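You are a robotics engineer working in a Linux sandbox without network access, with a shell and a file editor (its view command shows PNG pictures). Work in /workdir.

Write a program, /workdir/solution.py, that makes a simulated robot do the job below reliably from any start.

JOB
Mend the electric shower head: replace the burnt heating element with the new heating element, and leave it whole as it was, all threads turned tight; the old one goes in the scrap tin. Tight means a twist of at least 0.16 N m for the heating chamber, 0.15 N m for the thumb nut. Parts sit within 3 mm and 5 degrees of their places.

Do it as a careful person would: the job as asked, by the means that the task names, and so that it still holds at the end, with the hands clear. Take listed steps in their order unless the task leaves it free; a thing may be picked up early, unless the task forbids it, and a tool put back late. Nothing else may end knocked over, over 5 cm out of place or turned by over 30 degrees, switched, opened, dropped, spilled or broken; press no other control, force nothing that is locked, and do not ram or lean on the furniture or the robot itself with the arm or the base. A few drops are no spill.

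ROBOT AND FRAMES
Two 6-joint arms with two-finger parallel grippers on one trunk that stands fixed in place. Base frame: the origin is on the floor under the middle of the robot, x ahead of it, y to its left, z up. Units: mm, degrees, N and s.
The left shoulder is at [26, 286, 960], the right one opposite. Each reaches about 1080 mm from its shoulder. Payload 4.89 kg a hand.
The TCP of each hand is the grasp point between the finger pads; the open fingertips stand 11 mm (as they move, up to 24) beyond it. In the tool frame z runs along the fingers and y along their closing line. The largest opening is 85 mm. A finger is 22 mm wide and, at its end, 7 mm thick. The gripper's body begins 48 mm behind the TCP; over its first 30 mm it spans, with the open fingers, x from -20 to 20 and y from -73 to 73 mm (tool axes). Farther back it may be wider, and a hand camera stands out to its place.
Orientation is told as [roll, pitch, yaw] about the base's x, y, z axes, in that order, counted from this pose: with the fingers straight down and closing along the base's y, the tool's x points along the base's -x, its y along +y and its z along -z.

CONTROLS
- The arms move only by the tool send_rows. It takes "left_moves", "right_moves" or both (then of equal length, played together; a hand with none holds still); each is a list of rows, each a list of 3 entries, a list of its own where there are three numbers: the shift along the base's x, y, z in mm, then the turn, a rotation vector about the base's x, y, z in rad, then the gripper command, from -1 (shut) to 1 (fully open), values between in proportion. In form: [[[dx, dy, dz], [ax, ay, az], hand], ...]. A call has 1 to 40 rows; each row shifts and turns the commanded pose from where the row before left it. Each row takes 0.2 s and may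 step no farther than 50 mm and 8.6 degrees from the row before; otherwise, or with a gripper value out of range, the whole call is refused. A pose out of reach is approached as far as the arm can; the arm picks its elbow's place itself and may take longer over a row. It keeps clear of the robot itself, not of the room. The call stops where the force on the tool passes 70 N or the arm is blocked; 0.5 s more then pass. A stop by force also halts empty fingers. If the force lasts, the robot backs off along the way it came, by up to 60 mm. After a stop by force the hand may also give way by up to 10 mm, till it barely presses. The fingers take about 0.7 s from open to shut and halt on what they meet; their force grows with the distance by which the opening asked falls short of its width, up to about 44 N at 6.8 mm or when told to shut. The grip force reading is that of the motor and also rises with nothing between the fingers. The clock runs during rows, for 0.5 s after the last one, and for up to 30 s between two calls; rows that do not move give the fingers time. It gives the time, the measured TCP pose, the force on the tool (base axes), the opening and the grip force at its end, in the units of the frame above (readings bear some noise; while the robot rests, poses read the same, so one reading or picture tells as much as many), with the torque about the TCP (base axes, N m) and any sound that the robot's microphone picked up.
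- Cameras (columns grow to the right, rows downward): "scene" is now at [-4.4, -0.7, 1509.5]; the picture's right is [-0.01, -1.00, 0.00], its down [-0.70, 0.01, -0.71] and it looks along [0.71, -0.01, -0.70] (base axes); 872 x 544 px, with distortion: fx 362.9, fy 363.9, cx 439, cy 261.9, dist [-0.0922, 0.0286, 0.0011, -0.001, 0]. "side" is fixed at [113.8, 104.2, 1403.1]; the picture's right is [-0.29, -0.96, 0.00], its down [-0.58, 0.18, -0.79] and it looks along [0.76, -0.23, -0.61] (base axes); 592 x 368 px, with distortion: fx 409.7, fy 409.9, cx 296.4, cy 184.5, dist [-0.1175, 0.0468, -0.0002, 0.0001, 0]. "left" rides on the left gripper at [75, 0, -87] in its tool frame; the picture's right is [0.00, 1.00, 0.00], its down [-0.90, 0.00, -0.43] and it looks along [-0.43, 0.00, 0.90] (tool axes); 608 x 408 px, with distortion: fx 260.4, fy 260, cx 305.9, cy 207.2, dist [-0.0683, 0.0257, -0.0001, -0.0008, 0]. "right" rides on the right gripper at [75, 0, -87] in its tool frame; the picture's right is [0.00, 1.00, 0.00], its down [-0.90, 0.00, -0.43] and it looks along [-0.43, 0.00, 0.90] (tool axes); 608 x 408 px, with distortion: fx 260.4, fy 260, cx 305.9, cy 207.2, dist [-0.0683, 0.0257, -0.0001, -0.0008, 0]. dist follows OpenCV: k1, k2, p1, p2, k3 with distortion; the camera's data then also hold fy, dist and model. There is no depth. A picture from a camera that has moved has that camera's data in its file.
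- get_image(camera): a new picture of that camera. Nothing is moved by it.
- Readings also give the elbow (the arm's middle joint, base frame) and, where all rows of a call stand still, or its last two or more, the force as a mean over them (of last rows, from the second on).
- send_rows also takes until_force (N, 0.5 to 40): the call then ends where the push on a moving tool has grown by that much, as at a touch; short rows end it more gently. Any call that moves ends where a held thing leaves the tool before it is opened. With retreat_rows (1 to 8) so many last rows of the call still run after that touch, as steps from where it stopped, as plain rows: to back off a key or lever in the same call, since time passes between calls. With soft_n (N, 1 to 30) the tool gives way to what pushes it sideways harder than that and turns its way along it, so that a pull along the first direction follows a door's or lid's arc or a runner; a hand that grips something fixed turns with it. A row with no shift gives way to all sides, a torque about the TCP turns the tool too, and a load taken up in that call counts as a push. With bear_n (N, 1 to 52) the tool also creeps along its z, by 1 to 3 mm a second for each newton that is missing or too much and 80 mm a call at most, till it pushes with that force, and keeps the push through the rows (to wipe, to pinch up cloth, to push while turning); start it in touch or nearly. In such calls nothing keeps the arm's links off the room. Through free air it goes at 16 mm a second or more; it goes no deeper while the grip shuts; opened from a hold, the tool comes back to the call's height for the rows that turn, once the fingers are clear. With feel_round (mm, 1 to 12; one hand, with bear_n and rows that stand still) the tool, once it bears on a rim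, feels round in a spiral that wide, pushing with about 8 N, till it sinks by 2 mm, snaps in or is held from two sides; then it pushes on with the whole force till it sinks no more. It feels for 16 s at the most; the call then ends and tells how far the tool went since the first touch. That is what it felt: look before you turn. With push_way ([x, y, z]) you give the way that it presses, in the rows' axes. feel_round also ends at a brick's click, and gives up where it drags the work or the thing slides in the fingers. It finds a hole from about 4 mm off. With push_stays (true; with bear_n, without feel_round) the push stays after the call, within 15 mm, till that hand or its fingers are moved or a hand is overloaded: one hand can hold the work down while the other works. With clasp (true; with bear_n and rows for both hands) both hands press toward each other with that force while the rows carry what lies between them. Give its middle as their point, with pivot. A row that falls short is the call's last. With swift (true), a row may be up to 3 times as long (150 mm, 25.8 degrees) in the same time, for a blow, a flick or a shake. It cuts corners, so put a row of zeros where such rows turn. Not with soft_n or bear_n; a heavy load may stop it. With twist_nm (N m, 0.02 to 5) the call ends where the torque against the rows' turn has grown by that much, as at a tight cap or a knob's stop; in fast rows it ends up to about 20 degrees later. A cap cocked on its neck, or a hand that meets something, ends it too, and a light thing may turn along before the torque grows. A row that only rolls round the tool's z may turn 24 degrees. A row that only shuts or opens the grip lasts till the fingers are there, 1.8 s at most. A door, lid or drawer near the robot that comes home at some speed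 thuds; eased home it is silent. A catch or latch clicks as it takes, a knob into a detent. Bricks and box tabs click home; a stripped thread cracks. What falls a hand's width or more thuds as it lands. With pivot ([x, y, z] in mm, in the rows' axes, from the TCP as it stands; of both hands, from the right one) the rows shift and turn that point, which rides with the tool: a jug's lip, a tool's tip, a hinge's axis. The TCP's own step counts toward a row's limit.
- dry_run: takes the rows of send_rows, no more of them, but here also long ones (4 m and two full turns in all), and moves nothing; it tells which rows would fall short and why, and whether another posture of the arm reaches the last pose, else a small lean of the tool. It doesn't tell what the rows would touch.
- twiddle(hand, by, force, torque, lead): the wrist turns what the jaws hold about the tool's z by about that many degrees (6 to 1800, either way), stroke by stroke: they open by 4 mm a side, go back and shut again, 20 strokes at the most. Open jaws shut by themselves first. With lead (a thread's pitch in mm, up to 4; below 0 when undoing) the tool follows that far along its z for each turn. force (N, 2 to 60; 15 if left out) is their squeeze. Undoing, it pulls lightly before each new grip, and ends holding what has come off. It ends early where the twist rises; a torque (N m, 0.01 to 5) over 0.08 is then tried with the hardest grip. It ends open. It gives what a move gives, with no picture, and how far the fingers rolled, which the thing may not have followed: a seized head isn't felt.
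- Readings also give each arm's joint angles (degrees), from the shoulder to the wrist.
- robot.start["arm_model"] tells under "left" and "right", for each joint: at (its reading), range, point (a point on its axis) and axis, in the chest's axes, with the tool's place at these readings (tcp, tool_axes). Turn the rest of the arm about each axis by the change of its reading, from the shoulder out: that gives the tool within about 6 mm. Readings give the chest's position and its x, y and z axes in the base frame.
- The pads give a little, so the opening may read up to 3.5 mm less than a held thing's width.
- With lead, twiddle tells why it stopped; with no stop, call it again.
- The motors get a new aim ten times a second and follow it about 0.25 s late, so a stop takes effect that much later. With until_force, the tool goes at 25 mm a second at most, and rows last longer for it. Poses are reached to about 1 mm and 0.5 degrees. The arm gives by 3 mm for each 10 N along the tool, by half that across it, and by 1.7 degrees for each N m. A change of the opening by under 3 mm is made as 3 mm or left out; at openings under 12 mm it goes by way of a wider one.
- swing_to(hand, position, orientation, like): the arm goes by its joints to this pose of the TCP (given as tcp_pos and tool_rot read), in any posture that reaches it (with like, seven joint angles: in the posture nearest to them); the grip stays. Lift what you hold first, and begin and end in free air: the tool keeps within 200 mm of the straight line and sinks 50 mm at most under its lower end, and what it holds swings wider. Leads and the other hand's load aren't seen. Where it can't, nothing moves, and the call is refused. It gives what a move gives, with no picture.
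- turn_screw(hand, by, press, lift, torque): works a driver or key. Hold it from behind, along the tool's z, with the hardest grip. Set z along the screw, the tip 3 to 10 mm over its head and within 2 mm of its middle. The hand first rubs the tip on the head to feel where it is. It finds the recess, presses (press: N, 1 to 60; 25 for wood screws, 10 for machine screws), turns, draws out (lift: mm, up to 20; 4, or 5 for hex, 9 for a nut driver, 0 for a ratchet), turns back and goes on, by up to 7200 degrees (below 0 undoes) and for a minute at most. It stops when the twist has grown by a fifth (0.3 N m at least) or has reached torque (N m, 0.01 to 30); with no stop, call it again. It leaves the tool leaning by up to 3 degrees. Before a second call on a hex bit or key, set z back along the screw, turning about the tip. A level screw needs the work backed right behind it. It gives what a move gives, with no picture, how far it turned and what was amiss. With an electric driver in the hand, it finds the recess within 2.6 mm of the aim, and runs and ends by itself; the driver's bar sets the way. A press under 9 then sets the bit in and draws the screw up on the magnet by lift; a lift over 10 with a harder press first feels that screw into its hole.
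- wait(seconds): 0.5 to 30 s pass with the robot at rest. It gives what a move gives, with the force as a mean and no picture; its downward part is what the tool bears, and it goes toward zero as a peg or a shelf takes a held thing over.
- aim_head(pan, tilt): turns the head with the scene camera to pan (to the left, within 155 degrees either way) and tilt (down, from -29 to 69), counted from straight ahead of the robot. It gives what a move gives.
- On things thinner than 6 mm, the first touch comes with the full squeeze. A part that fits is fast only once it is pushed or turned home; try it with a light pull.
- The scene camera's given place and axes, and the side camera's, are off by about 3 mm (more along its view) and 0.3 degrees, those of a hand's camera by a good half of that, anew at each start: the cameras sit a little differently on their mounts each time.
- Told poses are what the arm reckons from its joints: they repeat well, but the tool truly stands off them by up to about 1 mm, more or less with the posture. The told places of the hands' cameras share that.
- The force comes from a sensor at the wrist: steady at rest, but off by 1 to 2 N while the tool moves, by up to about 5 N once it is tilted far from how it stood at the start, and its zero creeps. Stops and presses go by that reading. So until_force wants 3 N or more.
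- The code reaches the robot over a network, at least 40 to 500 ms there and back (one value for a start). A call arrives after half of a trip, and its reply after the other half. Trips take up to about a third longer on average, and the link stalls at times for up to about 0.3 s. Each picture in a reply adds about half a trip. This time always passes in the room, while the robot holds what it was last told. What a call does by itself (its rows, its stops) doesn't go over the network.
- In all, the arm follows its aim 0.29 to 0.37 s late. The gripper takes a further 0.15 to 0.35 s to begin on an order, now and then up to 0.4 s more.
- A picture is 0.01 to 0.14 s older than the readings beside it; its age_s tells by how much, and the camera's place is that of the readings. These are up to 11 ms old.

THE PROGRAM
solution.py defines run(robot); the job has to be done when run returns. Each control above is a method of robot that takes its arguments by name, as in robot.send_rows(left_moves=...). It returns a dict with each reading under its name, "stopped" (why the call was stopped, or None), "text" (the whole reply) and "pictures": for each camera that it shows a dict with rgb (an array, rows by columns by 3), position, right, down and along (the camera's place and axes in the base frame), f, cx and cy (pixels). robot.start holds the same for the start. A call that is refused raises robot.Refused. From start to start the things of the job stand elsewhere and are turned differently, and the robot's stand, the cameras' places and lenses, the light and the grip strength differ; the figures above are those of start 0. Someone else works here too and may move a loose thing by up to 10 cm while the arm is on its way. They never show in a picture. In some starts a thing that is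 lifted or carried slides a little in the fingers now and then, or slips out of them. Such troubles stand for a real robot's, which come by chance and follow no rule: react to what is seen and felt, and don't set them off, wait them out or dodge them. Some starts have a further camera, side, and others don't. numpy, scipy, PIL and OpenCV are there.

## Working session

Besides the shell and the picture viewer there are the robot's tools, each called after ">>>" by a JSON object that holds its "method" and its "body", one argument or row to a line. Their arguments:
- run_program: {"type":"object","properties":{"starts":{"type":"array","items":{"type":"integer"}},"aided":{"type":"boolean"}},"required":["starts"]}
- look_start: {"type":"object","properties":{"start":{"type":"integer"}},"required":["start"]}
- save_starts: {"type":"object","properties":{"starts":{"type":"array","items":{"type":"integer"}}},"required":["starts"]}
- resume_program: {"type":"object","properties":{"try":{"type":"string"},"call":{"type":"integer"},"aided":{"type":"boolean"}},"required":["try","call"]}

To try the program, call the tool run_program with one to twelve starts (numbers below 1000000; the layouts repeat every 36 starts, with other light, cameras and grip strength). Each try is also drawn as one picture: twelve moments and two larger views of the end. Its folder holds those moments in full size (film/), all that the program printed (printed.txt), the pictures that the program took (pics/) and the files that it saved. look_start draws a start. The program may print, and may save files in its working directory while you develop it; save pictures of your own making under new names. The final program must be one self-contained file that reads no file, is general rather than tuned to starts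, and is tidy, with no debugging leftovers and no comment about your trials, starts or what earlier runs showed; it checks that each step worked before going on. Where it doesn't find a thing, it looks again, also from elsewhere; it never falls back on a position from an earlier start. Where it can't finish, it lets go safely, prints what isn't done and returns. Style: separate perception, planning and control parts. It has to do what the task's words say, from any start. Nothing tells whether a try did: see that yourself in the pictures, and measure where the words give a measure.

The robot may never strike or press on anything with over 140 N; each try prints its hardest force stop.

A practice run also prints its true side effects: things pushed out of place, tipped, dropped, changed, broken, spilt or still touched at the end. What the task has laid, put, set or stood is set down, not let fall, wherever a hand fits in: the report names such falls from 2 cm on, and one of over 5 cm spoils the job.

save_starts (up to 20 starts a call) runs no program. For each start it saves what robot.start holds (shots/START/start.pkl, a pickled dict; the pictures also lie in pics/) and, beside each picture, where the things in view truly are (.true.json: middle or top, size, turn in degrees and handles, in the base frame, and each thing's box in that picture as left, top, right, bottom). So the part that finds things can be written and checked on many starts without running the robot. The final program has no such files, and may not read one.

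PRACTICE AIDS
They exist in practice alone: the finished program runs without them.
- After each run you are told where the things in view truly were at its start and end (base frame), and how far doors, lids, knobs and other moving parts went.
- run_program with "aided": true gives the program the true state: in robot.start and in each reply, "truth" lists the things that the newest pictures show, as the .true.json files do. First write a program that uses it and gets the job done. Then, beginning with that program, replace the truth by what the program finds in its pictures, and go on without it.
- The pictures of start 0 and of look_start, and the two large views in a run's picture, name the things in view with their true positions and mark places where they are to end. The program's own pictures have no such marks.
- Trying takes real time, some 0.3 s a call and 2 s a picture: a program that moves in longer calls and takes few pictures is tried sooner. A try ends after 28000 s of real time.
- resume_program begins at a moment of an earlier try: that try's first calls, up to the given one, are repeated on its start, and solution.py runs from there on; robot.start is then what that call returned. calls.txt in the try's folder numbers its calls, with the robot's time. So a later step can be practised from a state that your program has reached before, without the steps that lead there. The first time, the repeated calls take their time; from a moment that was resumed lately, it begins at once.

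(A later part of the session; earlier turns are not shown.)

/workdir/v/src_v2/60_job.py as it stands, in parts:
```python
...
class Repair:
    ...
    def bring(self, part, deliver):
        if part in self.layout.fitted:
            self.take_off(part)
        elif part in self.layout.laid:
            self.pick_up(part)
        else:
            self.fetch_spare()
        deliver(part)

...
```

```bash
cd /workdir && sed -e 's/take_off/TO/; s/bring([a-z]*)\///; s/STOP.*until_force.*/STOP uf/' runs/016_start7/log.txt | cut -c1-215 | sed -n '1,135p'
```

```text
  0    PIC d001 scene survey
  0    PIC d002 left survey
  0    PIC d003 right survey
  1    2.1 survey L n6 d[-81.1, 241.4, -19.6] w[0, 0, 0] g85  -> p[450.3, 419.8, 1080.0] r[-0.3, -0.1, 0.0] F[-0.1, 0.0, 0.1] Tz0.02 w85.1  
  2    5.0 survey R n6 d[68.7, 216.5, -43.0] w[0, 0, 22] g85  -> p[733.2, -149.7, 1045.4] r[0.1, 0.0, 22.0] F[0.4, 0.2, 0.6] Tz0.00 w85.1  
  4    PIC d004 scene survey | NOW scrap tin [1020.0, -236.0, 756.0] tilt 0 yaw -61.0
  5    PIC d005 right survey
  6    8.7 measure_head R n7 d[120.6, 48.4, -85.0] w[0, 0, -55] g85  -> p[853.8, -101.1, 960.1] r[0.1, 0.1, -33.1] F[-0.2, 0.9, 0.1] Tz0.01 w85.1  
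  7    PIC d006 right measure_head
  8   14.8 measure_head R n22 d[0.3, -0.1, 0.0] w[0, 0, 180] g85  -> p[854.4, -100.6, 960.2] r[0.0, -0.1, 146.7] F[0.6, 0.7, 0.4] Tz0.00 w85.1  
  9    PIC d007 right measure_head
 10   17.9 measure_head R n11 d[0.0, 0.0, -60.0] w[0, 0, -90] g85  -> p[854.2, -100.7, 899.5] r[0.2, -0.1, 56.8] F[-0.1, 0.6, 0.7] Tz0.02 w85.1  
 11    PIC d008 right measure_head
 12   23.2 measure_head R n22 d[0.1, -0.0, 0.0] w[0, 0, -180] g85  -> p[854.1, -100.5, 899.9] r[0.0, -0.1, -123.3] F[0.9, 0.9, 0.2] Tz0.00 w85.1  
 13    PIC d009 right measure_head
 14   24.4 TO(nut)/over_head(nut) R n1 d[-0.2, 0.0, 2.0] w[0, 0, -4] g85  -> p[854.1, -100.3, 901.7] r[0.0, -0.1, -126.9] F[0.2, 0.7, -0.1] Tz0.00 w85.1  
 15   26.1 TO(nut)/over_head(nut) R n2 d[0.0, 0.0, 0.0] w[0, 0, 0] g43  -> p[854.0, -100.3, 901.8] r[0.0, -0.1, -126.9] F[0.3, 0.3, -0.2] Tz0.00 w43.5  
 16    PIC d010 right TO(nut)/over_head(nut)
 17   28.4 TO(nut)/hold_head L n2 d[0.0, 0.0, 0.0] w[0, 0, 0] g40  -> p[450.0, 419.7, 1080.0] r[0.0, 0.0, 0.0] F[0.2, 0.2, 0.3] Tz0.02 w40.0  
 18   33.9 TO(nut)/hold_head L n14 d[303.2, -444.4, -248.2] w[-17, -47, -33] g40  -> p[754.1, -23.9, 831.6] r[0.0, -47.8, -37.0] F[1.0, -0.9, -0.6] Tz0.02 w40.0  
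 19    PIC d011 right TO(nut)/hold_head
 20   37.3 TO(nut)/hold_head L n13 d[26.7, -20.1, -55.1] w[0, 0, 0] g40 {'until_force': 12.0} -> p[781.9, -43.5, 777.6] r[0.0, -47.9, -37.0] F[0.6, -1.2, 0.2] Tz0.07 w40.0  
 21   39.0 TO(nut)/hold_head L n2 d[0.0, 0.0, 0.0] w[0, 0, 0] g0  -> p[781.9, -43.5, 777.5] r[0.0, -47.9, -37.1] F[0.3, -1.1, 0.1] Tz0.01 w21.1  
 22   40.0 TO(nut)/over_head(nut) R n1 d[0.2, -0.0, 0.0] w[0, 0, 0] g43  -> p[854.1, -100.7, 901.6] r[0.0, -0.1, -126.9] F[0.2, 0.7, 0.2] Tz0.00 w43.5  
 23    PIC d012 right TO(nut)/over_head(nut)
 24   41.5 TO(nut)/unscrew(nut)/regrip(nut) R n2 d[0.0, 0.0, 0.0] w[0, 0, 0] g39  -> p[854.1, -100.7, 901.6] r[0.0, -0.1, -126.9] F[0.4, 0.6, 0.4] Tz0.00 w39.7  
 25   42.6 TO(nut)/unscrew(nut)/regrip(nut) R n2 d[0.0, 0.0, 0.0] w[0, 0, -26] g39  -> p[854.1, -100.7, 901.7] r[0.0, -0.1, -153.0] F[0.4, 0.4, 0.2] Tz0.00 w39.7  
 26   44.5 TO(nut)/unscrew(nut)/regrip(nut)/close_on(nut) R n6 d[0.2, 1.0, -29.8] w[0, 0, 0] g39 {'until_force': 8.0} -> p[854.3, -99.9, 871.5] r[0.0, -0.2, -152.8] F[0.8, 0.7, 0.8] Tz0.00 w39.7  
 27   46.2 TO(nut)/unscrew(nut)/regrip(nut)/close_on(nut) R n2 d[0.0, 0.0, 0.0] w[0, 0, 0] g0  -> p[854.5, -100.1, 871.7] r[0.1, -0.1, -152.8] F[1.4, -0.5, 1.5] Tz0.02 w25.6  
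 28   48.2 TO(nut)/unscrew(nut) R n6 d[0.0, 0.0, 0.0] w[0, 0, 30] g0  -> p[854.7, -100.1, 871.7] r[0.1, -0.1, -123.2] F[0.6, 0.0, 0.7] Tz-0.03 w25.0  
 29   52.3 TO(nut)/unscrew(nut) R n17 d[0.0, 0.0, 1.0] w[0, 0, 302] g0  -> p[854.2, -99.4, 872.6] r[0.2, 0.2, 179.1] F[-0.2, 0.5, -1.9] Tz-0.02 w25.0  
 30   53.8 TO(nut)/unscrew(nut)/regrip(nut) R n2 d[0.0, 0.0, 0.0] w[0, 0, 0] g39  -> p[854.2, -99.5, 873.5] r[0.2, 0.2, 179.1] F[-0.4, -0.1, 0.2] Tz-0.02 w39.0  
 31   57.7 TO(nut)/unscrew(nut)/regrip(nut) R n16 d[0.0, 0.0, 0.0] w[0, 0, -332] g39  -> p[853.9, -99.7, 872.8] r[-0.3, 0.0, -153.0] F[0.3, 0.2, 0.2] Tz0.00 w39.0  
 32   58.6 TO(nut)/unscrew(nut)/regrip(nut)/close_on(nut) R n1 d[0.0, 0.0, -0.0] w[0, 0, 0] g39 {'until_force': 8.0} -> p[854.0, -99.7, 872.9] r[-0.3, 0.1, -152.9] F[0.4, 0.3, 0.4] Tz0.00 w39.0  
 33   60.1 TO(nut)/unscrew(nut)/regrip(nut)/close_on(nut) R n2 d[0.0, 0.0, 0.0] w[0, 0, 0] g0  -> p[854.3, -99.6, 873.6] r[0.3, -0.2, -152.9] F[1.5, -1.0, 1.3] Tz0.01 w25.6  
 34   64.7 TO(nut)/unscrew(nut) R n19 d[0.0, 0.0, 1.2] w[0, 0, 332] g0  -> p[854.3, -99.5, 874.6] r[0.2, 0.0, 179.1] F[0.2, 0.1, -2.2] Tz-0.02 w25.6  
 35   66.4 TO(nut)/unscrew(nut)/regrip(nut) R n2 d[0.0, 0.0, 0.0] w[0, 0, 0] g39  -> p[854.3, -99.4, 874.7] r[0.2, 0.0, 179.1] F[0.2, 0.2, 0.3] Tz0.01 w39.7  
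 36   70.3 TO(nut)/unscrew(nut)/regrip(nut) R n16 d[0.0, 0.0, 0.0] w[0, 0, -332] g39  -> p[854.4, -99.3, 875.1] r[-0.2, -0.1, -153.1] F[0.5, 0.2, -0.2] Tz-0.01 w39.7  
 37   71.2 TO(nut)/unscrew(nut)/regrip(nut)/close_on(nut) R n1 d[0.0, 0.0, 0.0] w[0, 0, 0] g39 {'until_force': 8.0} -> p[854.3, -99.2, 875.0] r[-0.2, -0.1, -153.0] F[0.3, 0.2, -0.2] Tz-0.02 w39.7  
 38   72.8 TO(nut)/unscrew(nut)/regrip(nut)/close_on(nut) R n2 d[0.0, 0.0, 0.0] w[0, 0, 0] g0  -> p[854.6, -99.6, 875.2] r[-0.1, -0.1, -153.0] F[0.8, -1.1, 0.2] Tz-0.02 w25.9  
 39   77.3 TO(nut)/unscrew(nut) R n19 d[0.0, 0.0, 1.2] w[0, 0, 332] g0  -> p[854.1, -99.5, 876.4] r[0.0, 0.0, 178.8] F[-0.1, 1.0, -2.6] Tz-0.03 w25.9  
 40   78.8 TO(nut)/unscrew(nut)/regrip(nut) R n2 d[0.0, 0.0, 0.0] w[0, 0, 0] g39  -> p[854.1, -99.4, 877.4] r[0.0, 0.0, 178.8] F[0.0, 0.7, 0.0] Tz-0.02 w38.7  
 41   82.8 TO(nut)/unscrew(nut)/regrip(nut) R n16 d[0.0, 0.0, 0.0] w[0, 0, -332] g39  -> p[853.9, -99.4, 876.9] r[-0.1, -0.1, -153.2] F[0.5, 1.3, 1.0] Tz0.01 w38.7  
 42   83.7 TO(nut)/unscrew(nut)/regrip(nut)/close_on(nut) R n1 d[0.0, 0.0, 0.0] w[0, 0, 0] g39 {'until_force': 8.0} -> p[853.9, -99.4, 877.0] r[-0.1, -0.1, -153.0] F[1.0, 0.9, 1.0] Tz0.01 w38.7  
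 43   85.2 TO(nut)/unscrew(nut)/regrip(nut)/close_on(nut) R n2 d[0.0, 0.0, 0.0] w[0, 0, 0] g0  -> p[854.0, -99.5, 877.1] r[0.0, 0.0, -153.0] F[1.4, 0.8, 1.2] Tz0.00 w25.6  
 44   89.7 TO(nut)/unscrew(nut) R n19 d[0.0, 0.0, 1.2] w[0, 0, 332] g0  -> p[854.3, -99.3, 878.4] r[0.0, 0.1, 178.9] F[0.8, 0.7, -2.2] Tz-0.03 w25.6  
 45   91.3 TO(nut)/unscrew(nut)/regrip(nut) R n2 d[0.0, 0.0, 0.0] w[0, 0, 0] g39  -> p[854.0, -99.3, 879.4] r[0.0, 0.1, 179.0] F[0.4, 0.4, 0.1] Tz-0.01 w39.7  
 46   95.2 TO(nut)/unscrew(nut)/regrip(nut) R n16 d[0.0, 0.0, 0.0] w[0, 0, -332] g39  -> p[854.2, -99.3, 878.3] r[-0.1, 0.1, -153.1] F[-0.1, 0.5, -0.1] Tz0.00 w39.7  
 47   96.1 TO(nut)/unscrew(nut)/regrip(nut)/close_on(nut) R n1 d[0.0, 0.0, 0.0] w[0, 0, 0] g39 {'until_force': 8.0} -> p[854.2, -99.3, 878.4] r[-0.1, 0.1, -152.9] F[-0.1, 0.4, -0.1] Tz-0.01 w39.7  
 48   97.8 TO(nut)/unscrew(nut)/regrip(nut)/close_on(nut) R n2 d[0.0, 0.0, 0.0] w[0, 0, 0] g0  -> p[854.4, -99.6, 878.5] r[-0.1, 0.1, -152.9] F[0.1, -0.1, -0.3] Tz0.00 w25.0  
 49  103.2 TO(nut)/unscrew(nut) R n19 d[0.0, 0.0, 1.2] w[0, 0, 332] g0  -> p[854.2, -99.3, 879.9] r[0.0, 0.1, 178.7] F[0.2, 1.0, -1.1] Tz-0.01 w25.0  
 50  105.7 TO(nut)/unscrew(nut)/regrip(nut) R n2 d[0.0, 0.0, 0.0] w[0, 0, 0] g39  -> p[854.3, -99.3, 881.1] r[0.0, 0.1, 178.7] F[0.0, 0.2, 1.1] Tz-0.01 w39.0  
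 51  109.7 TO(nut)/unscrew(nut)/regrip(nut) R n16 d[0.0, 0.0, 0.0] w[0, 0, -332] g39  -> p[854.1, -99.3, 881.2] r[-0.1, -0.2, -153.0] F[0.5, 0.6, -0.1] Tz-0.01 w39.0  
 52  110.6 TO(nut)/unscrew(nut)/regrip(nut)/close_on(nut) R n1 d[0.0, 0.0, 0.0] w[0, 0, 0] g39 {'until_force': 8.0} -> p[854.1, -99.4, 881.1] r[-0.1, -0.2, -152.8] F[0.5, 0.2, 0.1] Tz0.00 w39.0  
 53  112.3 TO(nut)/unscrew(nut)/regrip(nut)/close_on(nut) R n2 d[0.0, 0.0, 0.0] w[0, 0, 0] g0  -> p[854.2, -99.5, 881.3] r[-0.1, -0.2, -152.8] F[1.0, 0.0, 0.7] Tz0.00 w25.3  
 54  116.8 TO(nut)/unscrew(nut) R n19 d[0.0, 0.0, 1.2] w[0, 0, 332] g0  -> p[854.4, -99.4, 882.4] r[0.1, 0.0, 178.6] F[0.9, 1.2, -1.7] Tz-0.02 w25.0  
 55  118.1 TO(nut)/unscrew(nut)/on_thread R n3 d[0.0, 0.0, 0.0] w[0, 0, 0] g0  -> p[854.4, -99.4, 882.5] r[0.1, 0.0, 178.7] F[0.7, 1.2, -2.3] Tz0.00 w25.0  
 56  120.1 TO(nut)/unscrew(nut)/on_thread R n6 d[0.0, 0.0, 3.5] w[0, 0, 0] g0  -> p[854.1, -99.2, 884.0] r[0.1, 0.0, 178.8] F[0.1, 1.3, -6.8] Tz0.02 w25.0  
 57  121.4 TO(nut)/unscrew(nut)/on_thread R n3 d[0.0, 0.0, -3.5] w[0, 0, 0] g0  -> p[854.3, -99.6, 882.3] r[-0.1, -0.1, 178.7] F[0.4, 2.0, -2.2] Tz0.00 w25.0  
 58  123.0 TO(nut)/unscrew(nut)/regrip(nut) R n2 d[0.0, 0.0, 0.0] w[0, 0, 0] g39  -> p[854.3, -99.6, 882.4] r[-0.1, -0.1, 178.7] F[0.7, 0.6, -0.1] Tz-0.01 w39.0  
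 59  126.9 TO(nut)/unscrew(nut)/regrip(nut) R n16 d[0.0, 0.0, 0.0] w[0, 0, -332] g39  -> p[854.2, -99.7, 882.6] r[0.0, -0.1, -153.0] F[-0.1, 0.2, 0.2] Tz0.00 w39.0  
 60  127.8 TO(nut)/unscrew(nut)/regrip(nut)/close_on(nut) R n1 d[0.0, 0.0, -0.0] w[0, 0, 0] g39 {'until_force': 8.0} -> p[854.2, -99.7, 882.7] r[0.1, -0.1, -152.8] F[0.4, 0.4, -0.1] Tz0.00 w39.0  
 61  129.3 TO(nut)/unscrew(nut)/regrip(nut)/close_on(nut) R n2 d[0.0, 0.0, 0.0] w[0, 0, 0] g0  -> p[854.2, -99.7, 882.7] r[0.1, -0.1, -152.8] F[0.2, 0.4, 0.2] Tz0.00 w25.6  
 62  133.8 TO(nut)/unscrew(nut) R n19 d[0.0, 0.0, 1.2] w[0, 0, 332] g0  -> p[853.9, -99.4, 884.5] r[0.1, -0.2, 178.9] F[0.1, 0.0, 0.1] Tz-0.02 w25.6  
 63  135.2 TO(nut)/unscrew(nut)/on_thread R n3 d[0.0, 0.0, 0.0] w[0, 0, 0] g0  -> p[854.0, -99.4, 884.4] r[0.1, -0.2, 178.8] F[0.1, 0.3, 0.4] Tz-0.02 w25.6  
 64  137.1 TO(nut)/unscrew(nut)/on_thread R n6 d[0.0, 0.0, 3.5] w[0, 0, 0] g0  -> p[853.9, -99.3, 888.1] r[0.1, -0.2, 178.8] F[0.2, 0.9, -0.3] Tz-0.01 w25.6  
 65  138.4 TO(nut)/unscrew(nut)/on_thread R n3 d[0.0, 0.0, -3.5] w[0, 0, 0] g0  -> p[853.9, -99.4, 884.8] r[0.1, -0.2, 178.8] F[0.4, 0.8, -0.2] Tz-0.01 w25.6  
 66  140.3 TO(nut) R n6 d[0.0, 0.0, 12.0] w[0, 0, 0] g0  -> p[853.8, -99.5, 896.4] r[0.1, -0.2, 178.8] F[0.6, 0.1, 0.3] Tz-0.01 w25.6  
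 67  141.3 TO(nut)/rise R n1 d[0.0, 0.0, 6.0] w[0, 0, 0] g0  -> p[853.9, -99.4, 902.7] r[0.1, -0.1, 178.8] F[0.5, 0.1, -0.4] Tz-0.01 w25.6  
 68  142.2 TO(nut)/rise R n1 d[1.0, -0.6, -4.5] w[0, 0, 0] g0  -> p[854.8, -100.3, 898.3] r[0.1, -0.2, 178.8] F[0.1, 0.2, -0.2] Tz0.01 w25.6  
 69    PIC d013 right TO(nut) | HELD thumb nut local [1.3, 0.6, 3.1] tilt 1 yaw -63
 70  151.1 lay_aside(nut) R n40 d[-96.0, -48.0, 0.1] w[-1, 0, -300] g0  -> p[758.8, -149.1, 898.1] r[0.0, 0.1, -121.1] F[0.5, 0.5, 0.5] Tz-0.01 w25.6  
 71  152.6 lay_aside(nut) R n4 d[0.0, 0.0, -113.0] w[0, 0, 0] g0  -> p[758.8, -148.9, 784.9] r[0.1, 0.1, -121.6] F[0.5, 0.3, 0.7] Tz0.00 w25.6  
 72    PIC d014 right lay_aside(nut) | HELD thumb nut local [1.4, 0.5, 3.7] tilt 0 yaw -62
 73  153.7 lay_aside(nut) R n1 d[-0.7, -1.2, -8.4] w[0, 0, 0] g0  -> p[758.0, -149.6, 776.9] r[0.1, 0.1, -121.6] F[0.6, 0.3, 0.8] Tz0.01 w25.6  
 74  155.6 lay_aside(nut) R n7 d[0.0, 0.0, -13.0] w[0, 0, 0] g0 {'until_force': 3.5} -> p[757.7, -149.6, 769.9] r[0.1, 0.1, -121.6] F[0.6, 0.7, 1.2] Tz0.00 w25.6  STOP stopped in row 6 (right hand): the force on the
 75  157.1 lay_aside(nut)/let_go(nut) R n2 d[0.0, 0.0, 0.0] w[0, 0, 0] g41  -> p[757.7, -149.6, 769.9] r[0.0, 0.1, -121.6] F[0.4, 0.7, 0.4] Tz0.01 w41.6  
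 76  158.2 lay_aside(nut)/let_go(nut)/rise R n2 d[0.0, 0.0, 36.1] w[0, 0, 0] g41  -> p[757.6, -149.5, 806.0] r[0.1, 0.1, -121.6] F[1.1, 1.2, -0.5] Tz-0.02 w41.6  
 77    PIC d015 right lay_aside(nut) | NOW thumb nut [758.0, -149.0, 747.0] tilt 0 yaw 176.0
 78  160.5 TO(ring)/over_head(ring) R n7 d[96.7, 49.2, 92.0] w[0, 0, 0] g41  -> p[854.7, -100.2, 897.3] r[0.0, -0.1, -121.6] F[0.6, 0.8, 0.3] Tz0.01 w41.6  
 79    PIC d016 right TO(ring)/over_head(ring)
 80  162.7 TO(ring)/close_on(ring) R n7 d[0.0, 1.1, -33.6] w[0, 0, 0] g41 {'until_force': 8.0} -> p[854.5, -99.3, 864.1] r[0.1, 0.1, -121.6] F[0.6, 0.0, 1.3] Tz0.00 w41.6  
 81  164.4 TO(ring)/close_on(ring) R n2 d[0.0, 0.0, 0.0] w[0, 0, 0] g18  -> p[854.5, -99.2, 864.2] r[0.1, 0.1, -121.6] F[0.7, -0.2, 1.2] Tz0.00 w22.7  
 82  166.4 TO(ring) R n6 d[0.0, 0.0, 12.0] w[0, 0, 0] g18  -> p[854.3, -99.4, 876.1] r[0.1, 0.1, -121.6] F[0.2, 0.3, 0.2] Tz-0.01 w22.7  
 83  167.5 TO(ring)/rise R n2 d[0.0, 0.0, 22.0] w[0, 0, 0] g18  -> p[854.2, -99.4, 898.7] r[0.1, 0.1, -121.6] F[0.3, 0.2, -0.2] Tz-0.01 w22.7  
 84    PIC d017 right TO(ring) | HELD seal ring local [0.2, -0.4, -0.7] tilt 0 yaw 84
 85  171.0 lay_aside(ring) R n13 d[-48.0, -96.0, -116.0] w[0, 0, 45] g18  -> p[806.9, -195.3, 782.4] r[-0.1, 0.0, -76.8] F[0.7, 1.2, 0.8] Tz0.01 w22.7  
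 86    PIC d018 right lay_aside(ring) | HELD seal ring local [0.3, 0.2, 0.0] tilt 0 yaw 84
 87  172.1 lay_aside(ring) R n1 d[0.0, 0.0, -9.0] w[0, 0, 0] g18  -> p[807.1, -195.3, 773.0] r[-0.1, 0.0, -76.8] F[1.0, 0.6, 0.7] Tz0.02 w22.7  
 88  173.9 lay_aside(ring) R n7 d[0.0, 0.0, -13.0] w[0, 0, 0] g18 {'until_force': 3.5} -> p[806.7, -195.4, 765.8] r[-0.1, 0.0, -76.8] F[0.0, 0.0, 0.3] Tz0.03 w22.7  STOP stopped in row 6 (right hand): the force on t
 89  175.4 lay_aside(ring)/let_go(ring) R n2 d[0.0, 0.0, 0.0] w[0, 0, 0] g39  -> p[806.7, -195.4, 765.9] r[-0.1, 0.0, -76.8] F[0.0, 0.2, 0.4] Tz0.02 w39.0  
 90  176.6 lay_aside(ring)/let_go(ring)/rise R n2 d[0.0, 0.0, 34.2] w[0, 0, 0] g39  -> p[806.7, -195.3, 800.1] r[-0.1, 0.0, -76.8] F[0.0, 0.8, -0.3] Tz-0.02 w39.0  
 91    PIC d019 right lay_aside(ring) | NOW seal ring [807.0, -195.0, 744.0] tilt 0 yaw 7.0
 92  179.7 TO(face)/over_head(face) R n7 d[48.0, 96.0, 98.0] w[0, 0, 0] g39  -> p[854.8, -99.7, 898.2] r[-0.1, 0.1, -76.8] F[0.4, 0.0, 0.5] Tz0.00 w39.0  
 93  182.2 TO(face)/over_head(face) R n2 d[0.0, 0.0, 0.0] w[0, 0, 0] g47  -> p[854.6, -99.1, 898.2] r[-0.2, 0.0, -76.8] F[-0.3, -0.2, 0.4] Tz0.02 w47.4  
 94    PIC d020 right TO(face)/over_head(face)
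 95  185.0 TO(face)/close_on(face) R n10 d[-0.0, 0.0, -45.5] w[0, 0, 0] g47 {'until_force': 8.0} -> p[854.8, -98.8, 851.9] r[-0.2, 0.0, -76.8] F[0.7, 0.2, 1.0] Tz0.02 w47.4  
 96  187.2 TO(face)/close_on(face) R n2 d[0.0, 0.0, 0.0] w[0, 0, 0] g0  -> p[854.9, -98.8, 852.0] r[-0.1, 0.0, -76.8] F[1.0, 0.2, 0.6] Tz0.01 w28.2  
 97  189.1 TO(face) R n6 d[0.0, 0.0, 12.0] w[0, 0, 0] g0  -> p[854.4, -99.1, 864.3] r[-0.2, 0.1, -76.8] F[0.5, -0.1, -0.3] Tz-0.01 w28.2  
 98  191.1 TO(face)/rise R n6 d[0.0, 0.0, 70.0] w[0, 0, 0] g0  -> p[854.5, -98.7, 934.0] r[-0.2, 0.1, -76.8] F[0.3, 0.4, -1.3] Tz-0.01 w28.2  
 99    PIC d021 right TO(face) | HELD spray face local [-0.5, 0.6, -0.5] tilt 0 yaw 40
100  194.8 lay_aside(face) R n14 d[0.0, -192.0, -116.0] w[0, 0, 0] g0  -> p[855.2, -291.7, 818.4] r[-0.1, 0.0, -76.8] F[0.7, -0.4, -0.2] Tz0.02 w28.2  
101    PIC d022 right lay_aside(face) | HELD spray face local [-0.2, -0.2, -0.1] tilt 0 yaw 40
102  196.0 lay_aside(face) R n1 d[0.0, 0.0, -9.0] w[0, 0, 0] g0  -> p[855.0, -291.7, 809.1] r[-0.1, 0.1, -76.8] F[0.8, 0.2, 0.1] Tz0.01 w28.2  
103  197.9 lay_aside(face) R n7 d[0.0, 0.0, -13.0] w[0, 0, 0] g0 {'until_force': 3.5} -> p[855.0, -291.8, 801.7] r[-0.2, 0.1, -76.8] F[0.7, 1.1, 0.8] Tz0.03 w28.2  STOP stopped in row 7 (right hand): the force on th
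104  199.7 lay_aside(face)/let_go(face) R n2 d[0.0, 0.0, 0.0] w[0, 0, 0] g45  -> p[855.0, -291.8, 801.7] r[-0.2, 0.1, -76.8] F[0.6, 1.2, 0.1] Tz0.02 w45.1  
105  200.8 lay_aside(face)/let_go(face)/rise R n2 d[0.0, 0.0, 38.3] w[0, 0, 0] g45  -> p[854.5, -291.7, 839.8] r[-0.2, 0.1, -76.8] F[-0.2, 0.3, 0.1] Tz-0.01 w45.1  
106    PIC d023 right lay_aside(face) | NOW spray face [855.0, -292.0, 764.0] tilt 0 yaw -37.0
107  202.7 TO(disc)/over_head(disc) R n5 d[0.0, 192.0, 58.0] w[0, 0, 0] g45  -> p[854.4, -99.2, 897.6] r[-0.2, -0.1, -76.8] F[0.2, 0.2, 0.5] Tz0.00 w45.1  
108  204.2 TO(disc)/over_head(disc) R n2 d[0.0, 0.0, 0.0] w[0, 0, 0] g40  -> p[854.3, -99.3, 897.8] r[-0.2, 0.0, -76.8] F[0.6, 0.2, 0.6] Tz0.00 w39.0  
109    PIC d024 right TO(disc)/over_head(disc)
110  207.4 TO(disc)/close_on(disc) R n12 d[0.0, -0.7, -58.1] w[0, 0, 0] g40 {'until_force': 8.0} -> p[854.8, -100.5, 839.8] r[-0.2, 0.0, -76.8] F[0.7, -0.1, 0.3] Tz0.03 w39.0  
111  208.9 TO(disc)/close_on(disc) R n2 d[0.0, 0.0, 0.0] w[0, 0, 0] g0  -> p[854.8, -100.6, 839.9] r[-0.2, 0.0, -76.8] F[1.0, -0.6, 0.4] Tz0.02 w21.1  
112  210.9 TO(disc) R n6 d[0.0, 0.0, 12.0] w[0, 0, 0] g0  -> p[854.7, -100.6, 852.7] r[-0.2, 0.0, -76.8] F[0.8, 0.9, -0.2] Tz0.00 w21.1  
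113  212.6 TO(disc)/rise R n5 d[0.0, 0.0, 50.0] w[0, 0, 0] g0  -> p[854.6, -100.7, 902.2] r[-0.2, 0.0, -76.8] F[0.0, -0.3, -0.3] Tz-0.01 w21.1  
114    PIC d025 right TO(disc) | HELD sieve disc local [1.8, -0.1, 0.3] tilt 0 yaw 40
115  217.6 lay_aside(disc) R n20 d[-178.4, -23.2, -116.0] w[0, 0, 105] g0  -> p[677.1, -123.9, 786.4] r[-0.1, 0.2, 28.0] F[0.7, 0.1, 0.7] Tz0.02 w21.1  
116  218.5 lay_aside(disc) R n1 d[-0.6, 1.2, -0.5] w[0, 0, 0] g0  -> p[676.3, -122.4, 786.1] r[-0.1, 0.2, 28.0] F[0.6, 0.1, 0.9] Tz0.01 w21.1  
117    PIC d026 right lay_aside(disc) | HELD sieve disc local [1.3, 0.1, 0.2] tilt 0 yaw 39
118  219.6 lay_aside(disc) R n1 d[-0.4, -0.2, -9.0] w[0, 0, 0] g0  -> p[675.6, -122.6, 776.6] r[-0.1, 0.3, 28.0] F[1.0, 0.3, -0.1] Tz0.01 w21.1  
119  221.3 lay_aside(disc) R n7 d[0.0, 0.0, -13.0] w[0, 0, 0] g0 {'until_force': 3.5} -> p[675.9, -122.8, 769.8] r[-0.1, 0.2, 28.0] F[0.1, -0.3, 1.2] Tz0.02 w21.1  STOP stopped in row 6 (right hand): the force on th
120  222.9 lay_aside(disc)/let_go(disc) R n2 d[0.0, 0.0, 0.0] w[0, 0, 0] g38  -> p[675.9, -122.7, 769.8] r[-0.1, 0.2, 28.0] F[0.2, -0.1, 0.8] Tz0.02 w37.1  
121  224.0 lay_aside(disc)/let_go(disc)/rise R n2 d[0.0, 0.0, 36.2] w[0, 0, 0] g38  -> p[675.4, -122.6, 806.1] r[-0.1, 0.2, 28.0] F[0.5, 0.5, 0.1] Tz-0.01 w37.1  
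122    PIC d027 right lay_aside(disc) | NOW sieve disc [675.0, -123.0, 747.0] tilt 0 yaw 67.0
123  226.7 TO(chamber)/over_head(chamber) R n9 d[178.8, 23.4, 92.0] w[0, 0, 0] g38  -> p[854.2, -99.5, 898.0] r[0.1, 0.0, 28.0] F[-0.1, 1.2, 0.0] Tz-0.01 w37.1  
124  228.4 TO(chamber)/over_head(chamber) R n2 d[0.0, 0.0, 0.0] w[0, 0, 0] g66  -> p[854.2, -99.7, 897.8] r[0.1, -0.1, 28.0] F[0.1, 0.5, -0.6] Tz0.00 w65.3  
125    PIC d028 right TO(chamber)/over_head(chamber)
126  229.6 TO(chamber)/unscrew(chamber)/regrip(chamber) R n2 d[0.0, 0.0, 0.0] w[0, 0, 0] g62  -> p[854.2, -99.7, 897.9] r[0.1, -0.1, 28.0] F[0.1, 0.5, -0.4] Tz0.00 w61.1  
127  232.2 TO(chamber)/unscrew(chamber)/regrip(chamber) R n9 d[0.0, 0.0, 0.0] w[0, 0, -181] g62  -> p[854.3, -99.6, 897.8] r[-0.1, -0.2, -153.3] F[0.4, 0.2, 0.2] Tz0.00 w61.1  
128  236.3 TO(chamber)/unscrew(chamber)/regrip(chamber)/close_on(chamber) R n17 d[-0.0, -0.3, -80.3] w[0, 0, 0] g62 {'until_force': 8.0} -> p[854.3, -99.3, 818.4] r[-0.1, -0.2, -153.2] F[1.0, 0.7, 0.1] Tz0.01 w61.1 
129  238.7 TO(chamber)/unscrew(chamber)/regrip(chamber)/close_on(chamber) R n2 d[0.0, 0.0, 0.0] w[0, 0, 0] g0  -> p[854.4, -99.6, 818.5] r[0.0, -0.2, -153.2] F[0.9, 0.4, 0.3] Tz0.01 w48.0  
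130  240.6 TO(chamber)/unscrew(chamber) R n6 d[0.0, 0.0, 0.0] w[0, 0, 30] g0  -> p[854.8, -99.6, 818.8] r[0.0, -0.2, -123.0] F[1.0, 0.1, 3.1] Tz-0.04 w48.0  
131  244.7 TO(chamber)/unscrew(chamber) R n17 d[0.0, 0.0, 2.5] w[0, 0, 302] g0  -> p[854.6, -99.4, 821.2] r[0.0, -0.2, 178.9] F[0.1, 0.1, 2.7] Tz-0.05 w48.0  
132  246.1 TO(chamber)/unscrew(chamber)/on_thread R n3 d[0.0, 0.0, 0.0] w[0, 0, 0] g0  -> p[854.6, -99.4, 821.2] r[0.0, -0.2, 179.1] F[0.2, 0.0, 3.0] Tz-0.04 w48.0  
133  248.0 TO(chamber)/unscrew(chamber)/on_thread R n6 d[0.0, 0.0, 3.5] w[0, 0, 0] g0  -> p[854.3, -99.6, 822.1] r[0.1, -0.2, 178.9] F[0.2, 0.9, -4.2] Tz0.03 w48.0  
```

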